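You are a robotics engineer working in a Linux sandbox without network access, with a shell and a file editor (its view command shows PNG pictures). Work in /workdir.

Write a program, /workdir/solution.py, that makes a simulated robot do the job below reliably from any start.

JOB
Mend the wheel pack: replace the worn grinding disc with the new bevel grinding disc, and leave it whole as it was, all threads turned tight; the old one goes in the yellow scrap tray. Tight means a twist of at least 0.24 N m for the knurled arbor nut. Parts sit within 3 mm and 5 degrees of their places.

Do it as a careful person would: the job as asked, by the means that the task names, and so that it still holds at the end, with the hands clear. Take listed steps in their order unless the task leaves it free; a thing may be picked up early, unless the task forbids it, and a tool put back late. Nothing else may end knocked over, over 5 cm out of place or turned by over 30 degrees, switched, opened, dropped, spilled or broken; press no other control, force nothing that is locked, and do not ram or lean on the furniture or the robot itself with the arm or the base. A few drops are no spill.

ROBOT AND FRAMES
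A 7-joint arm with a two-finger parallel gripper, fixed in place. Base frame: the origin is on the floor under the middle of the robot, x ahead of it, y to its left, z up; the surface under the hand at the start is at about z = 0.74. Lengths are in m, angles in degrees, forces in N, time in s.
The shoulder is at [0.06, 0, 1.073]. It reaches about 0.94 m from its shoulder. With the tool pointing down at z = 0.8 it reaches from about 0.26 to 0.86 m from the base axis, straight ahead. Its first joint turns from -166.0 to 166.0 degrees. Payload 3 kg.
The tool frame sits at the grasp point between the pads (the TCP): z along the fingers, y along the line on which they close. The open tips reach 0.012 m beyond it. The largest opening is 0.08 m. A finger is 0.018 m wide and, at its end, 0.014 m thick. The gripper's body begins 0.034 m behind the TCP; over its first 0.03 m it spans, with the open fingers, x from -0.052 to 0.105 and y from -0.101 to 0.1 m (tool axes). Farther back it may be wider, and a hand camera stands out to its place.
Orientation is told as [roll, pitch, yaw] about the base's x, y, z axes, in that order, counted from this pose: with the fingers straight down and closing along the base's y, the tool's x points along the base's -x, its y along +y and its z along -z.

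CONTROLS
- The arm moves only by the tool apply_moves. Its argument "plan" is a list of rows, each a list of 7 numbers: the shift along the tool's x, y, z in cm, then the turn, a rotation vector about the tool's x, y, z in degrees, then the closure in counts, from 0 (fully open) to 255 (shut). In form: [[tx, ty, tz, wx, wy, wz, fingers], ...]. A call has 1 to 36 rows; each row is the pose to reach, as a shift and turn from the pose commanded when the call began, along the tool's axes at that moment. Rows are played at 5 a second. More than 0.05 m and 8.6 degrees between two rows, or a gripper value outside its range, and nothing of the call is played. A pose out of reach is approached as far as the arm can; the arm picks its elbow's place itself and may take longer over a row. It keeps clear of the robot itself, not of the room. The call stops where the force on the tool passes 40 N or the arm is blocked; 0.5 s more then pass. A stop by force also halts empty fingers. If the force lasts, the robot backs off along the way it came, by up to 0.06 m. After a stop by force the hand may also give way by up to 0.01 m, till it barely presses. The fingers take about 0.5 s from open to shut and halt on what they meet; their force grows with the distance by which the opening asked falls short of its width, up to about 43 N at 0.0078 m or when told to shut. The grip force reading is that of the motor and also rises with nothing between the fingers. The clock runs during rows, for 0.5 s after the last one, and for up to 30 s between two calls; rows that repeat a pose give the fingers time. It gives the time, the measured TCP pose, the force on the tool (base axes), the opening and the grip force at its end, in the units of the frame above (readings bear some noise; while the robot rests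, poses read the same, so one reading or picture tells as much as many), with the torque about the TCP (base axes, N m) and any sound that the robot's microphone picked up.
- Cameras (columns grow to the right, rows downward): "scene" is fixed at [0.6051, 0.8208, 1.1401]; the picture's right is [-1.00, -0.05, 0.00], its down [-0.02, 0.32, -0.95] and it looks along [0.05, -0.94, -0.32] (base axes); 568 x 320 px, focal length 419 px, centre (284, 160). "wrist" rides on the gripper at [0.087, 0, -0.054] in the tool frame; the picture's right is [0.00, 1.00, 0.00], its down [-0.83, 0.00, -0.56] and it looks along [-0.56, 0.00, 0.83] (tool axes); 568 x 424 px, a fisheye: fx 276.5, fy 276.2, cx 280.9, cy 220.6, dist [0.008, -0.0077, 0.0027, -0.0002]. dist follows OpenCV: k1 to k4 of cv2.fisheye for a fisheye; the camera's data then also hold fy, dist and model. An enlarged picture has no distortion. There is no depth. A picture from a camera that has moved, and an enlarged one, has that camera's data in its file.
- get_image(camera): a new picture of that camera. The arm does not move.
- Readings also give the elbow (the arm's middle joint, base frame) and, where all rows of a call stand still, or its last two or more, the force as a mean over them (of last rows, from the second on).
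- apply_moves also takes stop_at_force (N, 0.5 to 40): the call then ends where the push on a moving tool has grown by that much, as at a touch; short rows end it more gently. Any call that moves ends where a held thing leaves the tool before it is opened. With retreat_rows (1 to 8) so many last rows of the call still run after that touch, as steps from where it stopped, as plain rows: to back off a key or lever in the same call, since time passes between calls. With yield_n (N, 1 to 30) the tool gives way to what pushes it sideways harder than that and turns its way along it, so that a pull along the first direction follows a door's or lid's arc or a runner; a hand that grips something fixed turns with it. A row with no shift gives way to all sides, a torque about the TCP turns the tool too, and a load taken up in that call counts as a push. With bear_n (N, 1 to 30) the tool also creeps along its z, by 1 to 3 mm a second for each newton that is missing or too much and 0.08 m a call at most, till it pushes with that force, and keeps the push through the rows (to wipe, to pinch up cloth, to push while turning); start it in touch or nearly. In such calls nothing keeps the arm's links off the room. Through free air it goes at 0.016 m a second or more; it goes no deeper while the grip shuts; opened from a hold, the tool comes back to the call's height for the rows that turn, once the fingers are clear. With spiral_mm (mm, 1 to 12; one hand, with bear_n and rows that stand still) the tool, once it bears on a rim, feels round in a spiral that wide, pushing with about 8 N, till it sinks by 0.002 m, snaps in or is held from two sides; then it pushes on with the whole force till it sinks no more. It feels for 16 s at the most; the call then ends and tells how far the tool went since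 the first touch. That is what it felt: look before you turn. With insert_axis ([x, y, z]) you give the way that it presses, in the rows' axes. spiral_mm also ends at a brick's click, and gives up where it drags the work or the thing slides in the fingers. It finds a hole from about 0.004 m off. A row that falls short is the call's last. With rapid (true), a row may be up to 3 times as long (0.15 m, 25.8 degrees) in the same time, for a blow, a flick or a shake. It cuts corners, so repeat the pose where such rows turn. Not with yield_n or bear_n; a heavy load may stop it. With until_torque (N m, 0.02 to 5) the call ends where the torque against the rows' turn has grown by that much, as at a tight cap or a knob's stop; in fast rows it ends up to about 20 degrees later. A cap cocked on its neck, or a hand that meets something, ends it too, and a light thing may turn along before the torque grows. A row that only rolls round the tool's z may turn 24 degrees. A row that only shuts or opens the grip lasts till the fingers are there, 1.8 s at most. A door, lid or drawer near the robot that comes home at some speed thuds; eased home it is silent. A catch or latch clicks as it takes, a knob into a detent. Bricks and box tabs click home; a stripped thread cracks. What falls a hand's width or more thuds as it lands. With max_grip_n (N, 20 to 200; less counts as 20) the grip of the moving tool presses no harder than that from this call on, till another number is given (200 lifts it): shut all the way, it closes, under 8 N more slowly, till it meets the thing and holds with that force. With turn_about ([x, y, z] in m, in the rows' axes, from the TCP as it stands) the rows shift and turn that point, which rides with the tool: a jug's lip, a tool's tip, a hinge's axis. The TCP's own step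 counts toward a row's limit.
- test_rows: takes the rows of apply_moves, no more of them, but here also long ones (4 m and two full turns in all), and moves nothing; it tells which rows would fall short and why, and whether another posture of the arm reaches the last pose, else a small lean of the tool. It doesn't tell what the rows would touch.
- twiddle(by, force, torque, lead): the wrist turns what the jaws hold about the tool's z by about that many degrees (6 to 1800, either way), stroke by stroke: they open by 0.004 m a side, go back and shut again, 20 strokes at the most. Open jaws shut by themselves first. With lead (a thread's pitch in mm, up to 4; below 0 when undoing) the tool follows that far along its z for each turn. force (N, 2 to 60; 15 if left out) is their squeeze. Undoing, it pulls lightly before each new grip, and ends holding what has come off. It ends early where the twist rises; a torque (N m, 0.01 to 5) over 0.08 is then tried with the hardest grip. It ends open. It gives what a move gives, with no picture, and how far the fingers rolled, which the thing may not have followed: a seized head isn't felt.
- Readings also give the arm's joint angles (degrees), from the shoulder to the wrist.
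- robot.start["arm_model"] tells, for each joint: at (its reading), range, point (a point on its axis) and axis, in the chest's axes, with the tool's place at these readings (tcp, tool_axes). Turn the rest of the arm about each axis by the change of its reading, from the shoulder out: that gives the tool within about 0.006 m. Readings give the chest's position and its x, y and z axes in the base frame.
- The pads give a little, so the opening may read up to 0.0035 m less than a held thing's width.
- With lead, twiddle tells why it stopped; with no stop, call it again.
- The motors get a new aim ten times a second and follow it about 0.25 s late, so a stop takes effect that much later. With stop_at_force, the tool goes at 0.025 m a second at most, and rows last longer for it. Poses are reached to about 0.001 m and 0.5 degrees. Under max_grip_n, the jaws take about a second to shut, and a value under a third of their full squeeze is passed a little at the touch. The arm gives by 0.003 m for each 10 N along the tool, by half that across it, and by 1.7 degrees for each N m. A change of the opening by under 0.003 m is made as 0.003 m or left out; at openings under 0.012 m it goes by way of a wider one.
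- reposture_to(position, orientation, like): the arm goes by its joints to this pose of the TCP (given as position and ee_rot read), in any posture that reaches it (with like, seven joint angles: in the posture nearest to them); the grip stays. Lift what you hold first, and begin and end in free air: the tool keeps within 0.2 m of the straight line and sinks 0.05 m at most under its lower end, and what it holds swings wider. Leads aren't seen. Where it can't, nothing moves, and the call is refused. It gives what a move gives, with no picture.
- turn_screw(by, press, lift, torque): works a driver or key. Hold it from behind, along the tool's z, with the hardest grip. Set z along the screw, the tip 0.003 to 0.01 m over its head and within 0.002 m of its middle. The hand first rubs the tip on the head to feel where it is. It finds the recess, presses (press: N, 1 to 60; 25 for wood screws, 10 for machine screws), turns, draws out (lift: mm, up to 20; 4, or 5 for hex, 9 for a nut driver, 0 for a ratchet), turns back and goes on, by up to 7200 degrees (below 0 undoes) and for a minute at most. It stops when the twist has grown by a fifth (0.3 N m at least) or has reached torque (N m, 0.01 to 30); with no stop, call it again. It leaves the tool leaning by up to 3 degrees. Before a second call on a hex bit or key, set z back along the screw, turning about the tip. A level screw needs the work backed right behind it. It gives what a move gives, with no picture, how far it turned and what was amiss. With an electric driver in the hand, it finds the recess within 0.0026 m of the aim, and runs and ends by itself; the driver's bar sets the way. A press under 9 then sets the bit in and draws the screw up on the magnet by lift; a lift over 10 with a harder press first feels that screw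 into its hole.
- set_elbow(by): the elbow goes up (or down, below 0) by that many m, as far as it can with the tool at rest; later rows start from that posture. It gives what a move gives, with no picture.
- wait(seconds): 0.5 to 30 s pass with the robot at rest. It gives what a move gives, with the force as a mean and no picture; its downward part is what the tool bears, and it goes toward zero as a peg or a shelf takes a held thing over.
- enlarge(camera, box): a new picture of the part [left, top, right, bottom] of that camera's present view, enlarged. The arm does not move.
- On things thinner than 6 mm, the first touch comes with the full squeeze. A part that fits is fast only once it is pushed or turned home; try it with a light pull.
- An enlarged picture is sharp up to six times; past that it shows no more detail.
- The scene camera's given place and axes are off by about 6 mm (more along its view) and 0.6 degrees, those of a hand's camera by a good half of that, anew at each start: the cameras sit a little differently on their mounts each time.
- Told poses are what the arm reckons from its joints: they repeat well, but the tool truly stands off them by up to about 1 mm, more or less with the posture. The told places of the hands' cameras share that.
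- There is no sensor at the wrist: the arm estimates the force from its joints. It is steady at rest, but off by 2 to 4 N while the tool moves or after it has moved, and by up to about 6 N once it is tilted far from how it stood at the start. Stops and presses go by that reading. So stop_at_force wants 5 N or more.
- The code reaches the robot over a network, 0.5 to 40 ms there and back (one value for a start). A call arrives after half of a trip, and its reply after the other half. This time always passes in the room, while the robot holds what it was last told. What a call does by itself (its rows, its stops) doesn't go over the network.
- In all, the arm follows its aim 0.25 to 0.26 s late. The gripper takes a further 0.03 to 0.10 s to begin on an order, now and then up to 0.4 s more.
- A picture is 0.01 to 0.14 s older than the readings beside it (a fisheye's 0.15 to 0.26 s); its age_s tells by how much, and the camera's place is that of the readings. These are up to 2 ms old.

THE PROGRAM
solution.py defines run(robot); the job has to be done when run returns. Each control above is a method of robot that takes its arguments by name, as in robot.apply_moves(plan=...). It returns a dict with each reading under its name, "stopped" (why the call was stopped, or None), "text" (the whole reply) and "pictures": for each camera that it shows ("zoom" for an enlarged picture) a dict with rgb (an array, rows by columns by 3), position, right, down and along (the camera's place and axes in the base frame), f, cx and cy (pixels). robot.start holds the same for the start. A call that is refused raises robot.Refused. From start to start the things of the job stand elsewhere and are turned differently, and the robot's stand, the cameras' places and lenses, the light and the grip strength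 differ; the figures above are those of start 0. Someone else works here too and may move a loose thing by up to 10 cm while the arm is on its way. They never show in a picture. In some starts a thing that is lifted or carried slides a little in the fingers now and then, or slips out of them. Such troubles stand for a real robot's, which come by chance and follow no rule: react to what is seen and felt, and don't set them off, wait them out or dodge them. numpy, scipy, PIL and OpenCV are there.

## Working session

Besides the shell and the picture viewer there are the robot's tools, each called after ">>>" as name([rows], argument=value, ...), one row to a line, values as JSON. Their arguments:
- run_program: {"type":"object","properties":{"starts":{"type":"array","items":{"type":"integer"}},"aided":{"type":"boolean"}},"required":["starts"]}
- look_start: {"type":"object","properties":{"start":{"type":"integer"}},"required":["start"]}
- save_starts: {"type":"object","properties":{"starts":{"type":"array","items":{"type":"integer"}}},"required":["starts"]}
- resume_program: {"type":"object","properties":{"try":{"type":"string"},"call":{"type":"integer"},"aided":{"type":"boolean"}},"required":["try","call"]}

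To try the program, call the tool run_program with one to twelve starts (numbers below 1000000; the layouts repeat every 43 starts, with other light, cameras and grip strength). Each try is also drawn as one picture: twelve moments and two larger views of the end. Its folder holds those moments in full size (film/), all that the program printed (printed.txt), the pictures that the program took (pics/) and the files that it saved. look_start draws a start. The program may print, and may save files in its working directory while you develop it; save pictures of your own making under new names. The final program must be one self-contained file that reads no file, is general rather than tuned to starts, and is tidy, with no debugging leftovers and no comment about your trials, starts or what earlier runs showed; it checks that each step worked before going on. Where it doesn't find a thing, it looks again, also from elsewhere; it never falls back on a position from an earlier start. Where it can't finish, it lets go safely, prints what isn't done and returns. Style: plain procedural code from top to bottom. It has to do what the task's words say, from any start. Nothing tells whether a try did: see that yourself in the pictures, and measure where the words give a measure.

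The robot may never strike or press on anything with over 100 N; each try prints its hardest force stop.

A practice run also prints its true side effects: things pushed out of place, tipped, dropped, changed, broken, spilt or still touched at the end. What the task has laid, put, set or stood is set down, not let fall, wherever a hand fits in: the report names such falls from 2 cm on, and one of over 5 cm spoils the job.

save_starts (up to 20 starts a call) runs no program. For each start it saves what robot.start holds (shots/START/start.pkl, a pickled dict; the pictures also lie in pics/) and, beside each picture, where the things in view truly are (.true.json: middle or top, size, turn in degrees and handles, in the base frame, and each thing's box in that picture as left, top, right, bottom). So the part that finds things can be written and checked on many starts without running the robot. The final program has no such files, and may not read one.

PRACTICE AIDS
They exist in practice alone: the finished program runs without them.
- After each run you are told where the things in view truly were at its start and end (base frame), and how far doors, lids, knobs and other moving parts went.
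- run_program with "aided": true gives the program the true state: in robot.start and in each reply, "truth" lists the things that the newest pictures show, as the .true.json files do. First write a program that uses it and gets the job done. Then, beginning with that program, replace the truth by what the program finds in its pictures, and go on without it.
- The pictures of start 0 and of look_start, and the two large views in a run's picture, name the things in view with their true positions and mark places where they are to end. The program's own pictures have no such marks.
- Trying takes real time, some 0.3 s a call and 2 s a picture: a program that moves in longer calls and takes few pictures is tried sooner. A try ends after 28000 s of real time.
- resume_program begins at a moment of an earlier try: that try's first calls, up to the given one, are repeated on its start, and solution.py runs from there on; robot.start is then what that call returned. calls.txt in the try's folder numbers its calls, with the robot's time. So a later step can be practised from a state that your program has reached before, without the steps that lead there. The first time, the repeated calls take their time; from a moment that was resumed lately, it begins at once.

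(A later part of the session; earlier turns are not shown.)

>>> run_program(starts=[195,196,197,198,199,200,201,202,203,204,205,206])

```text
start 195: the program ran to its end; ended at 587 s after 272 calls; force stops 0; side effects: none; picture: runs/077_start195/film.png
truly, at the start (base frame, m): grinding arbor middle [0.418, 0.583, 0.822], turned -39.0 degrees; blue spacer middle [0.418, 0.583, 0.792], turned -39.0 degrees; flat grinding disc middle [0.418, 0.583, 0.804], turned -39.0 degrees; red spacer middle [0.418, 0.583, 0.817], turned -39.0 degrees; conical grinding disc middle [0.418, 0.583, 0.834], turned -39.0 degrees; purple spacer middle [0.418, 0.583, 0.853], turned -39.0 degrees; bevel grinding disc middle [0.405, 0.42, 0.753], turned 65.0 degrees; clamp flange middle [0.418, 0.583, 0.882], turned -39.0 degrees; knurled arbor nut middle [0.418, 0.583, 0.896], turned -39.0 degrees; worn grinding disc middle [0.418, 0.583, 0.869], turned -39.0 degrees; yellow scrap tray top [0.247, 0.662, 0.744], turned -68.0 degrees
truly, at the end (base frame, m): grinding arbor middle [0.418, 0.583, 0.822], turned -40.0 degrees; blue spacer middle [0.418, 0.583, 0.792], turned -43.0 degrees; flat grinding disc middle [0.418, 0.583, 0.804], turned -46.0 degrees; red spacer middle [0.418, 0.583, 0.817], turned -47.0 degrees; conical grinding disc middle [0.418, 0.583, 0.834], turned -49.0 degrees; purple spacer middle [0.418, 0.583, 0.853], turned -51.0 degrees; bevel grinding disc middle [0.419, 0.583, 0.869], turned 58.0 degrees; clamp flange middle [0.419, 0.583, 0.882], turned -54.0 degrees; knurled arbor nut middle [0.418, 0.583, 0.896], turned 60.0 degrees; worn grinding disc middle [0.246, 0.663, 0.751], turned -36.0 degrees; yellow scrap tray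 top [0.247, 0.662, 0.744], turned -68.0 degrees; peg board middle [0.525, 0.371, 0.752], turned -66.0 degrees; scrap tray middle [0.247, 0.662, 0.754], turned -68.0 degrees
The nut is tight: 0.57 N m.
The wheel pack is mended.

start 196: the program ran to its end; ended at 666 s after 339 calls; force stops 0; side effects: none; picture: runs/077_start196/film.png
truly, at the start (base frame, m): grinding arbor middle [0.469, 0.643, 0.822], turned -52.0 degrees; blue spacer middle [0.469, 0.643, 0.792], turned -52.0 degrees; flat grinding disc middle [0.469, 0.643, 0.804], turned -52.0 degrees; red spacer middle [0.469, 0.643, 0.817], turned -52.0 degrees; conical grinding disc middle [0.469, 0.643, 0.834], turned -52.0 degrees; purple spacer middle [0.469, 0.643, 0.853], turned -52.0 degrees; bevel grinding disc middle [0.421, 0.336, 0.754], turned 136.0 degrees; clamp flange middle [0.469, 0.643, 0.882], turned -52.0 degrees; knurled arbor nut middle [0.469, 0.643, 0.896], turned -52.0 degrees; worn grinding disc middle [0.469, 0.643, 0.869], turned -52.0 degrees; yellow scrap tray top [0.22, 0.62, 0.744], turned -77.0 degrees; peg board middle [0.554, 0.347, 0.752], turned -29.0 degrees
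truly, at the end (base frame, m): grinding arbor middle [0.469, 0.642, 0.822], turned -53.0 degrees; blue spacer middle [0.469, 0.642, 0.792], turned -55.0 degrees; flat grinding disc middle [0.469, 0.642, 0.804], turned -57.0 degrees; red spacer middle [0.469, 0.642, 0.817], turned -59.0 degrees; conical grinding disc middle [0.469, 0.642, 0.834], turned -60.0 degrees; purple spacer middle [0.469, 0.642, 0.853], turned -62.0 degrees; bevel grinding disc middle [0.469, 0.643, 0.869], turned 170.0 degrees; clamp flange middle [0.469, 0.643, 0.882], turned -62.0 degrees; knurled arbor nut middle [0.469, 0.642, 0.896], turned 64.0 degrees; worn grinding disc middle [0.22, 0.618, 0.751], turned -57.0 degrees; yellow scrap tray top [0.22, 0.62, 0.744], turned -77.0 degrees; scrap tray middle [0.22, 0.62, 0.754], turned -77.0 degrees; peg board middle [0.554, 0.347, 0.752], turned -29.0 degrees; blue sealing cap middle [0.581, 0.617, 0.758], turned -55.0 degrees
Setback: the new disc sat askew in the fingers.
Setback: the clamp flange sat askew in the fingers.
The nut is tight: 0.50 N m.
The wheel pack is mended.

start 197: the program ran to its end; ended at 591 s after 278 calls; force stops 0; side effects: none; picture: runs/077_start197/film.png
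truly, at the start (base frame, m): grinding arbor middle [0.464, 0.661, 0.822], turned -63.0 degrees; flat grinding disc middle [0.464, 0.661, 0.804], turned -63.0 degrees; red spacer middle [0.464, 0.661, 0.817], turned -63.0 degrees; conical grinding disc middle [0.464, 0.661, 0.834], turned -63.0 degrees; purple spacer middle [0.464, 0.661, 0.853], turned -63.0 degrees; bevel grinding disc middle [0.491, 0.421, 0.747], turned -56.0 degrees; clamp flange middle [0.464, 0.661, 0.882], turned -63.0 degrees; knurled arbor nut middle [0.464, 0.661, 0.896], turned -63.0 degrees; worn grinding disc middle [0.464, 0.661, 0.869], turned -63.0 degrees; yellow scrap tray top [0.28, 0.744, 0.744], turned -12.0 degrees
truly, at the end (base frame, m): grinding arbor middle [0.464, 0.661, 0.822], turned -64.0 degrees; flat grinding disc middle [0.464, 0.661, 0.804], turned -71.0 degrees; red spacer middle [0.464, 0.661, 0.817], turned -73.0 degrees; conical grinding disc middle [0.464, 0.661, 0.834], turned -75.0 degrees; purple spacer middle [0.465, 0.661, 0.853], turned -77.0 degrees; bevel grinding disc middle [0.464, 0.661, 0.869], turned -18.0 degrees; clamp flange middle [0.464, 0.661, 0.882], turned -81.0 degrees; knurled arbor nut middle [0.464, 0.661, 0.896], turned 42.0 degrees; worn grinding disc middle [0.282, 0.744, 0.751], turned -80.0 degrees; yellow scrap tray top [0.28, 0.744, 0.744], turned -12.0 degrees; scrap tray middle [0.28, 0.744, 0.754], turned -12.0 degrees; blue sealing cap middle [0.617, 0.652, 0.758], turned -55.0 degrees
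The nut is tight: 0.56 N m.
The wheel pack is mended.

start 198: the program ran to its end; ended at 594 s after 271 calls; force stops 0; side effects: none; picture: runs/077_start198/film.png
truly, at the start (base frame, m): grinding arbor middle [0.486, 0.563, 0.822], turned -2.0 degrees; flat grinding disc middle [0.486, 0.563, 0.804], turned -2.0 degrees; red spacer middle [0.486, 0.563, 0.817], turned -2.0 degrees; conical grinding disc middle [0.486, 0.563, 0.834], turned -2.0 degrees; purple spacer middle [0.486, 0.563, 0.853], turned -2.0 degrees; bevel grinding disc middle [0.579, 0.422, 0.752], turned 153.0 degrees; clamp flange middle [0.486, 0.563, 0.882], turned -2.0 degrees; knurled arbor nut middle [0.486, 0.563, 0.896], turned -2.0 degrees; worn grinding disc middle [0.486, 0.563, 0.869], turned -2.0 degrees; yellow scrap tray top [0.32, 0.695, 0.744], turned -60.0 degrees
truly, at the end (base frame, m): grinding arbor middle [0.486, 0.564, 0.822], turned -2.0 degrees; flat grinding disc middle [0.486, 0.564, 0.804], turned -7.0 degrees; red spacer middle [0.486, 0.564, 0.817], turned -8.0 degrees; conical grinding disc middle [0.486, 0.564, 0.834], turned -10.0 degrees; purple spacer middle [0.486, 0.564, 0.853], turned -11.0 degrees; bevel grinding disc middle [0.486, 0.563, 0.869], turned 176.0 degrees; clamp flange middle [0.486, 0.564, 0.882], turned -13.0 degrees; knurled arbor nut middle [0.486, 0.564, 0.896], turned 106.0 degrees; worn grinding disc middle [0.321, 0.696, 0.751], turned 11.0 degrees; yellow scrap tray top [0.321, 0.696, 0.744], turned -60.0 degrees; scrap tray middle [0.321, 0.696, 0.754], turned -60.0 degrees
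The nut is tight: 0.41 N m.
The wheel pack is mended.

start 199: the program ran to its end; ended at 680 s after 328 calls; force stops 0; side effects: none; picture: runs/077_start199/film.png
truly, at the start (base frame, m): grinding arbor middle [0.41, 0.508, 0.822], turned -107.0 degrees; blue spacer middle [0.41, 0.508, 0.792], turned -107.0 degrees; flat grinding disc middle [0.41, 0.508, 0.804], turned -107.0 degrees; red spacer middle [0.41, 0.508, 0.817], turned -107.0 degrees; conical grinding disc middle [0.41, 0.508, 0.834], turned -107.0 degrees; purple spacer middle [0.41, 0.508, 0.853], turned -107.0 degrees; bevel grinding disc middle [0.596, 0.396, 0.755], turned -170.0 degrees; clamp flange middle [0.41, 0.508, 0.882], turned -107.0 degrees; knurled arbor nut middle [0.41, 0.508, 0.896], turned -107.0 degrees; worn grinding disc middle [0.41, 0.508, 0.869], turned -107.0 degrees; yellow scrap tray top [0.307, 0.732, 0.744], turned -41.0 degrees
truly, at the end (base frame, m): grinding arbor middle [0.41, 0.508, 0.822], turned -101.0 degrees; blue spacer middle [0.41, 0.508, 0.792], turned -105.0 degrees; flat grinding disc middle [0.41, 0.508, 0.804], turned -107.0 degrees; red spacer middle [0.41, 0.508, 0.817], turned -109.0 degrees; conical grinding disc middle [0.41, 0.508, 0.834], turned -111.0 degrees; purple spacer middle [0.41, 0.508, 0.853], turned -113.0 degrees; bevel grinding disc middle [0.41, 0.508, 0.869], turned -153.0 degrees; clamp flange middle [0.41, 0.508, 0.882], turned -125.0 degrees; knurled arbor nut middle [0.41, 0.508, 0.896], turned -150.0 degrees; worn grinding disc middle [0.309, 0.732, 0.751], turned -75.0 degrees; yellow scrap tray top [0.307, 0.732, 0.744], turned -41.0 degrees
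Setback: the arbor nut slipped out of the fingers.
Setback: the worn disc slipped out of the fingers.
Setback: the new disc is no longer where it was.
The nut is tight: 0.63 N m.
The wheel pack is mended.

start 200: the program ran to its end; ended at 640 s after 299 calls; force stops 0; side effects: none; picture: runs/077_start200/film.png
truly, at the start (base frame, m): grinding arbor middle [0.348, 0.598, 0.822], turned -59.0 degrees; flat grinding disc middle [0.348, 0.598, 0.804], turned -59.0 degrees; red spacer middle [0.348, 0.598, 0.817], turned -59.0 degrees; conical grinding disc middle [0.348, 0.598, 0.834], turned -59.0 degrees; purple spacer middle [0.348, 0.598, 0.853], turned -59.0 degrees; bevel grinding disc middle [0.479, 0.721, 0.747], turned 1.0 degrees; clamp flange middle [0.348, 0.598, 0.882], turned -59.0 degrees; knurled arbor nut middle [0.348, 0.598, 0.896], turned -59.0 degrees; worn grinding disc middle [0.348, 0.598, 0.869], turned -59.0 degrees; yellow scrap tray top [0.215, 0.749, 0.744], turned -26.0 degrees
truly, at the end (base frame, m): grinding arbor middle [0.348, 0.598, 0.822], turned -59.0 degrees; flat grinding disc middle [0.348, 0.598, 0.804], turned -62.0 degrees; red spacer middle [0.348, 0.598, 0.817], turned -63.0 degrees; conical grinding disc middle [0.348, 0.598, 0.834], turned -64.0 degrees; purple spacer middle [0.348, 0.598, 0.853], turned -65.0 degrees; bevel grinding disc middle [0.348, 0.598, 0.869], turned -40.0 degrees; clamp flange middle [0.348, 0.598, 0.882], turned -66.0 degrees; knurled arbor nut middle [0.348, 0.598, 0.896], turned -61.0 degrees; worn grinding disc middle [0.216, 0.75, 0.751], turned -28.0 degrees; yellow scrap tray top [0.215, 0.749, 0.744], turned -26.0 degrees
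Setback: the new disc sat askew in the fingers.
The nut is tight: 0.40 N m.
The wheel pack is mended.

start 201: the program ran to its end; ended at 597 s after 270 calls; force stops 0; side effects: none; picture: runs/077_start201/film.png
truly, at the start (base frame, m): grinding arbor middle [0.368, 0.594, 0.822], turned -78.0 degrees; flat grinding disc middle [0.368, 0.594, 0.804], turned -78.0 degrees; red spacer middle [0.368, 0.594, 0.817], turned -78.0 degrees; conical grinding disc middle [0.368, 0.594, 0.834], turned -78.0 degrees; purple spacer middle [0.368, 0.594, 0.853], turned -78.0 degrees; bevel grinding disc middle [0.6, 0.556, 0.754], turned -68.0 degrees; clamp flange middle [0.368, 0.594, 0.882], turned -78.0 degrees; knurled arbor nut middle [0.368, 0.594, 0.896], turned -78.0 degrees; worn grinding disc middle [0.368, 0.594, 0.869], turned -78.0 degrees; yellow scrap tray top [0.224, 0.772, 0.744], turned -12.0 degrees
truly, at the end (base frame, m): grinding arbor middle [0.368, 0.594, 0.822], turned -78.0 degrees; flat grinding disc middle [0.368, 0.594, 0.804], turned -81.0 degrees; red spacer middle [0.368, 0.594, 0.817], turned -82.0 degrees; conical grinding disc middle [0.368, 0.594, 0.834], turned -84.0 degrees; purple spacer middle [0.368, 0.594, 0.853], turned -85.0 degrees; bevel grinding disc middle [0.368, 0.594, 0.869], turned -130.0 degrees; clamp flange middle [0.369, 0.594, 0.882], turned -85.0 degrees; knurled arbor nut middle [0.368, 0.594, 0.896], turned 45.0 degrees; worn grinding disc middle [0.223, 0.763, 0.751], turned -34.0 degrees; yellow scrap tray top [0.224, 0.772, 0.744], turned -12.0 degrees
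The nut is tight: 0.42 N m.
The wheel pack is mended.

start 202: the program ran to its end; ended at 653 s after 347 calls; force stops 0; side effects: none; picture: runs/077_start202/film.png
truly, at the start (base frame, m): grinding arbor middle [0.519, 0.47, 0.822], turned -3.0 degrees; blue spacer middle [0.519, 0.47, 0.792], turned -3.0 degrees; flat grinding disc middle [0.519, 0.47, 0.804], turned -3.0 degrees; red spacer middle [0.519, 0.47, 0.817], turned -3.0 degrees; conical grinding disc middle [0.519, 0.47, 0.834], turned -3.0 degrees; purple spacer middle [0.519, 0.47, 0.853], turned -3.0 degrees; bevel grinding disc middle [0.751, 0.506, 0.753], turned 79.0 degrees; clamp flange middle [0.519, 0.47, 0.882], turned -3.0 degrees; knurled arbor nut middle [0.519, 0.47, 0.896], turned -3.0 degrees; worn grinding disc middle [0.519, 0.47, 0.869], turned -3.0 degrees; yellow scrap tray top [0.353, 0.627, 0.744], turned -50.0 degrees
truly, at the end (base frame, m): grinding arbor middle [0.519, 0.469, 0.822], turned -4.0 degrees; blue spacer middle [0.519, 0.469, 0.792], turned -9.0 degrees; flat grinding disc middle [0.519, 0.469, 0.804], turned -13.0 degrees; red spacer middle [0.519, 0.469, 0.817], turned -16.0 degrees; conical grinding disc middle [0.519, 0.469, 0.834], turned -18.0 degrees; purple spacer middle [0.519, 0.469, 0.853], turned -21.0 degrees; bevel grinding disc middle [0.519, 0.469, 0.869], turned 129.0 degrees; clamp flange middle [0.519, 0.47, 0.882], turned -23.0 degrees; knurled arbor nut middle [0.519, 0.469, 0.896], turned 101.0 degrees; worn grinding disc middle [0.354, 0.626, 0.751], turned 22.0 degrees; yellow scrap tray top [0.353, 0.627, 0.744], turned -51.0 degrees; scrap tray middle [0.353, 0.627, 0.754], turned -51.0 degrees
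Setback: the new disc sat askew in the fingers.
Setback: the nut is not tight yet.
The nut is tight: 0.52 N m.
The wheel pack is mended.

start 203: the program ran to its end; ended at 626 s after 291 calls; force stops 0; side effects: none; picture: runs/077_start203/film.png
truly, at the start (base frame, m): grinding arbor middle [0.539, 0.463, 0.822], turned -63.0 degrees; flat grinding disc middle [0.539, 0.463, 0.804], turned -63.0 degrees; red spacer middle [0.539, 0.463, 0.817], turned -63.0 degrees; conical grinding disc middle [0.539, 0.463, 0.834], turned -63.0 degrees; purple spacer middle [0.539, 0.463, 0.853], turned -63.0 degrees; bevel grinding disc middle [0.604, 0.155, 0.755], turned 125.0 degrees; clamp flange middle [0.539, 0.463, 0.882], turned -63.0 degrees; knurled arbor nut middle [0.539, 0.463, 0.896], turned -63.0 degrees; worn grinding disc middle [0.539, 0.463, 0.869], turned -63.0 degrees; yellow scrap tray top [0.402, 0.628, 0.744], turned -20.0 degrees; peg board middle [0.658, 0.222, 0.752], turned -7.0 degrees
truly, at the end (base frame, m): grinding arbor middle [0.539, 0.461, 0.822], turned -68.0 degrees; flat grinding disc middle [0.539, 0.461, 0.804], turned -76.0 degrees; red spacer middle [0.539, 0.461, 0.817], turned -78.0 degrees; conical grinding disc middle [0.539, 0.461, 0.834], turned -80.0 degrees; bevel grinding disc middle [0.539, 0.461, 0.869], turned 147.0 degrees; clamp flange middle [0.539, 0.461, 0.882], turned -87.0 degrees; knurled arbor nut middle [0.539, 0.461, 0.896], turned -93.0 degrees; worn grinding disc middle [0.402, 0.628, 0.751], turned -68.0 degrees; yellow scrap tray top [0.402, 0.628, 0.744], turned -20.0 degrees; peg board middle [0.658, 0.222, 0.752], turned -7.0 degrees
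The nut is tight: 0.49 N m.
The wheel pack is mended.

start 204: the program ran to its end; ended at 595 s after 292 calls; force stops 0; side effects: none; picture: runs/077_start204/film.png
truly, at the start (base frame, m): grinding arbor middle [0.664, 0.377, 0.822], turned -45.0 degrees; flat grinding disc middle [0.664, 0.377, 0.804], turned -45.0 degrees; red spacer middle [0.664, 0.377, 0.817], turned -45.0 degrees; conical grinding disc middle [0.664, 0.377, 0.834], turned -45.0 degrees; purple spacer middle [0.664, 0.377, 0.853], turned -45.0 degrees; bevel grinding disc middle [0.725, 0.266, 0.747], turned 166.0 degrees; clamp flange middle [0.664, 0.377, 0.882], turned -45.0 degrees; knurled arbor nut middle [0.664, 0.377, 0.896], turned -45.0 degrees; worn grinding disc middle [0.664, 0.377, 0.869], turned -45.0 degrees; yellow scrap tray top [0.497, 0.455, 0.744], turned -37.0 degrees
truly, at the end (base frame, m): grinding arbor middle [0.663, 0.377, 0.822], turned -45.0 degrees; flat grinding disc middle [0.664, 0.377, 0.804], turned -52.0 degrees; red spacer middle [0.664, 0.377, 0.817], turned -54.0 degrees; conical grinding disc middle [0.664, 0.377, 0.834], turned -56.0 degrees; purple spacer middle [0.664, 0.377, 0.853], turned -58.0 degrees; bevel grinding disc middle [0.663, 0.377, 0.869], turned 96.0 degrees; clamp flange middle [0.663, 0.377, 0.882], turned -61.0 degrees; knurled arbor nut middle [0.663, 0.377, 0.896], turned 69.0 degrees; worn grinding disc middle [0.496, 0.456, 0.751], turned -55.0 degrees; yellow scrap tray top [0.497, 0.455, 0.744], turned -37.0 degrees; scrap tray middle [0.497, 0.455, 0.754], turned -37.0 degrees; blue sealing cap middle [0.793, 0.334, 0.758], turned -55.0 degrees
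Setback: the arbor nut slipped out of the fingers.
The nut is tight: 0.48 N m.
The wheel pack is mended.

start 205: the program ran to its end; ended at 576 s after 260 calls; force stops 0; side effects: none; picture: runs/077_start205/film.png
truly, at the start (base frame, m): grinding arbor middle [0.517, 0.577, 0.822], turned -49.0 degrees; flat grinding disc middle [0.517, 0.577, 0.804], turned -49.0 degrees; red spacer middle [0.517, 0.577, 0.817], turned -49.0 degrees; conical grinding disc middle [0.517, 0.577, 0.834], turned -49.0 degrees; purple spacer middle [0.517, 0.577, 0.853], turned -49.0 degrees; bevel grinding disc middle [0.608, 0.368, 0.747], turned 60.0 degrees; clamp flange middle [0.517, 0.577, 0.882], turned -49.0 degrees; knurled arbor nut middle [0.517, 0.577, 0.896], turned -49.0 degrees; worn grinding disc middle [0.517, 0.577, 0.869], turned -49.0 degrees; yellow scrap tray top [0.308, 0.746, 0.744], turned -36.0 degrees
truly, at the end (base frame, m): grinding arbor middle [0.517, 0.577, 0.822], turned -49.0 degrees; flat grinding disc middle [0.517, 0.577, 0.804], turned -53.0 degrees; red spacer middle [0.517, 0.577, 0.817], turned -54.0 degrees; conical grinding disc middle [0.517, 0.577, 0.834], turned -56.0 degrees; bevel grinding disc middle [0.517, 0.577, 0.869], turned 69.0 degrees; clamp flange middle [0.517, 0.577, 0.882], turned -53.0 degrees; knurled arbor nut middle [0.517, 0.577, 0.896], turned 69.0 degrees; worn grinding disc middle [0.308, 0.744, 0.751], turned -12.0 degrees; yellow scrap tray top [0.308, 0.746, 0.744], turned -36.0 degrees
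The nut is tight: 0.46 N m.
The wheel pack is mended.

start 206: the program ran to its end; ended at 601 s after 281 calls; force stops 0; side effects: none; picture: runs/077_start206/film.png
truly, at the start (base frame, m): grinding arbor middle [0.557, 0.531, 0.822], turned -60.0 degrees; flat grinding disc middle [0.557, 0.531, 0.804], turned -60.0 degrees; red spacer middle [0.557, 0.531, 0.817], turned -60.0 degrees; conical grinding disc middle [0.557, 0.531, 0.834], turned -60.0 degrees; purple spacer middle [0.557, 0.531, 0.853], turned -60.0 degrees; bevel grinding disc middle [0.642, 0.335, 0.755], turned 146.0 degrees; clamp flange middle [0.557, 0.531, 0.882], turned -60.0 degrees; knurled arbor nut middle [0.557, 0.531, 0.896], turned -60.0 degrees; worn grinding disc middle [0.557, 0.531, 0.869], turned -60.0 degrees; yellow scrap tray top [0.449, 0.741, 0.744], turned -12.0 degrees
truly, at the end (base frame, m): grinding arbor middle [0.557, 0.53, 0.822], turned -60.0 degrees; flat grinding disc middle [0.557, 0.53, 0.804], turned -66.0 degrees; red spacer middle [0.557, 0.53, 0.817], turned -67.0 degrees; conical grinding disc middle [0.557, 0.53, 0.834], turned -69.0 degrees; purple spacer middle [0.557, 0.53, 0.853], turned -70.0 degrees; bevel grinding disc middle [0.557, 0.53, 0.869], turned 140.0 degrees; clamp flange middle [0.557, 0.53, 0.882], turned -73.0 degrees; knurled arbor nut middle [0.557, 0.53, 0.896], turned 55.0 degrees; worn grinding disc middle [0.446, 0.728, 0.751], turned -25.0 degrees; yellow scrap tray top [0.449, 0.741, 0.744], turned -12.0 degrees; peg board middle [0.666, 0.3, 0.752], turned -46.0 degrees
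Setback: the arbor nut slipped out of the fingers.
The nut is tight: 0.55 N m.
The wheel pack is mended.
```

View /workdir/runs/077_start199/film.png

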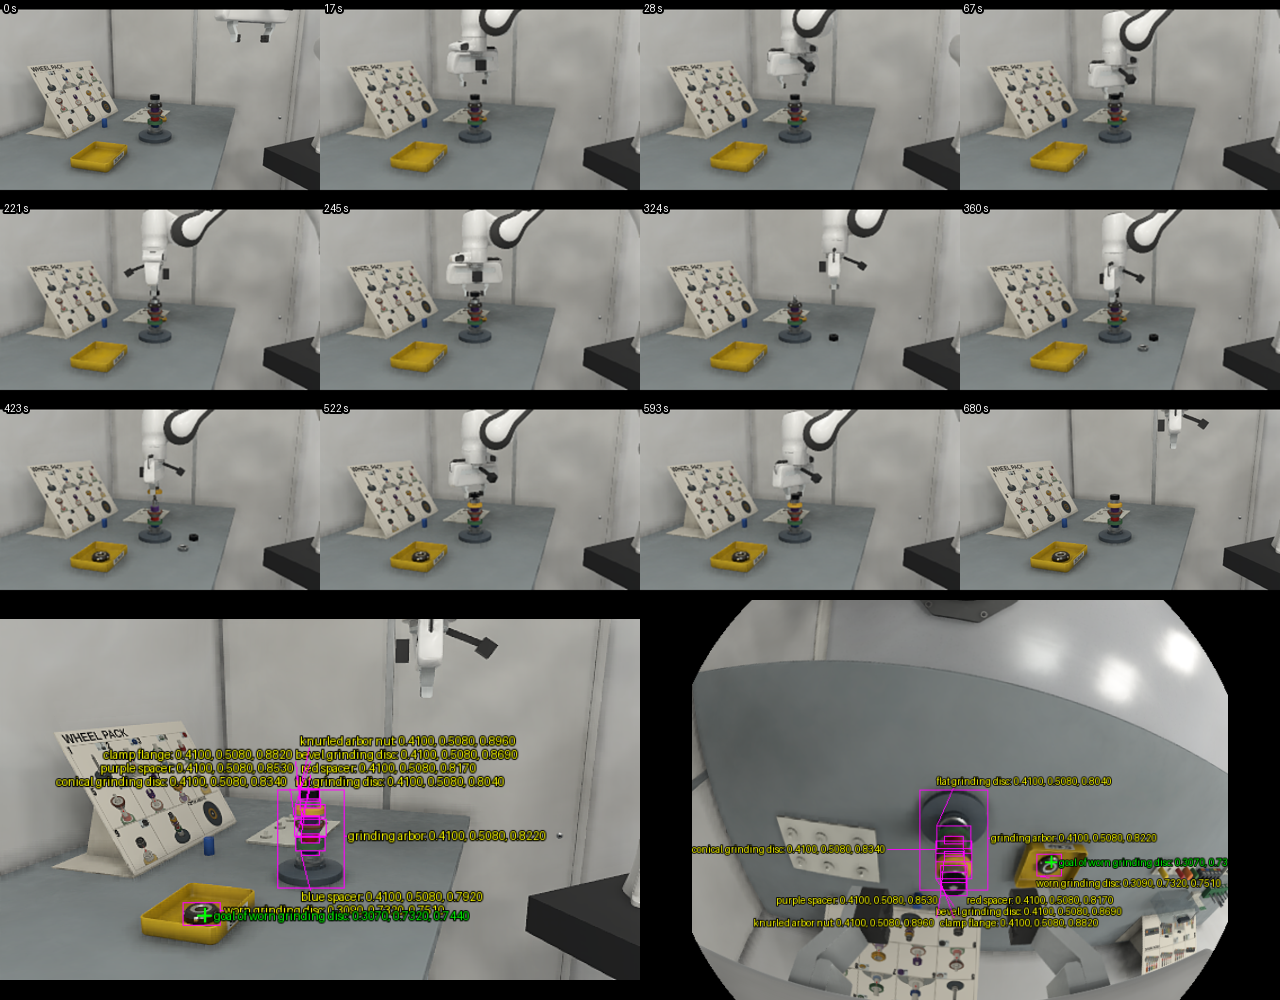

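```bash
cd /workdir && md5sum solution.py runs/077_start206/solution.py && grep -n "open(\|import \|pickle\|truth\|start [0-9]" solution.py; cp solution.py old/solution_077_final.py
```

```text
30facdba9e204d005b4740bcf09daca4  solution.py
30facdba9e204d005b4740bcf09daca4  runs/077_start206/solution.py
3:from collections import namedtuple
4:from itertools import islice, product
6:import cv2
7:import numpy as np
8:from scipy import ndimage, optimize
9:from scipy.spatial.transform import Rotation
```

```bash
cd /workdir && md5sum solution.py old/solution_077_final.py && python3 -m py_compile solution.py && echo compiled && wc -l solution.py && grep -nE "open\(|pickle|truth|imwrite|\.save\(" solution.py | head
```

```text
30facdba9e204d005b4740bcf09daca4  solution.py
30facdba9e204d005b4740bcf09daca4  old/solution_077_final.py
compiled
1543 solution.py
```

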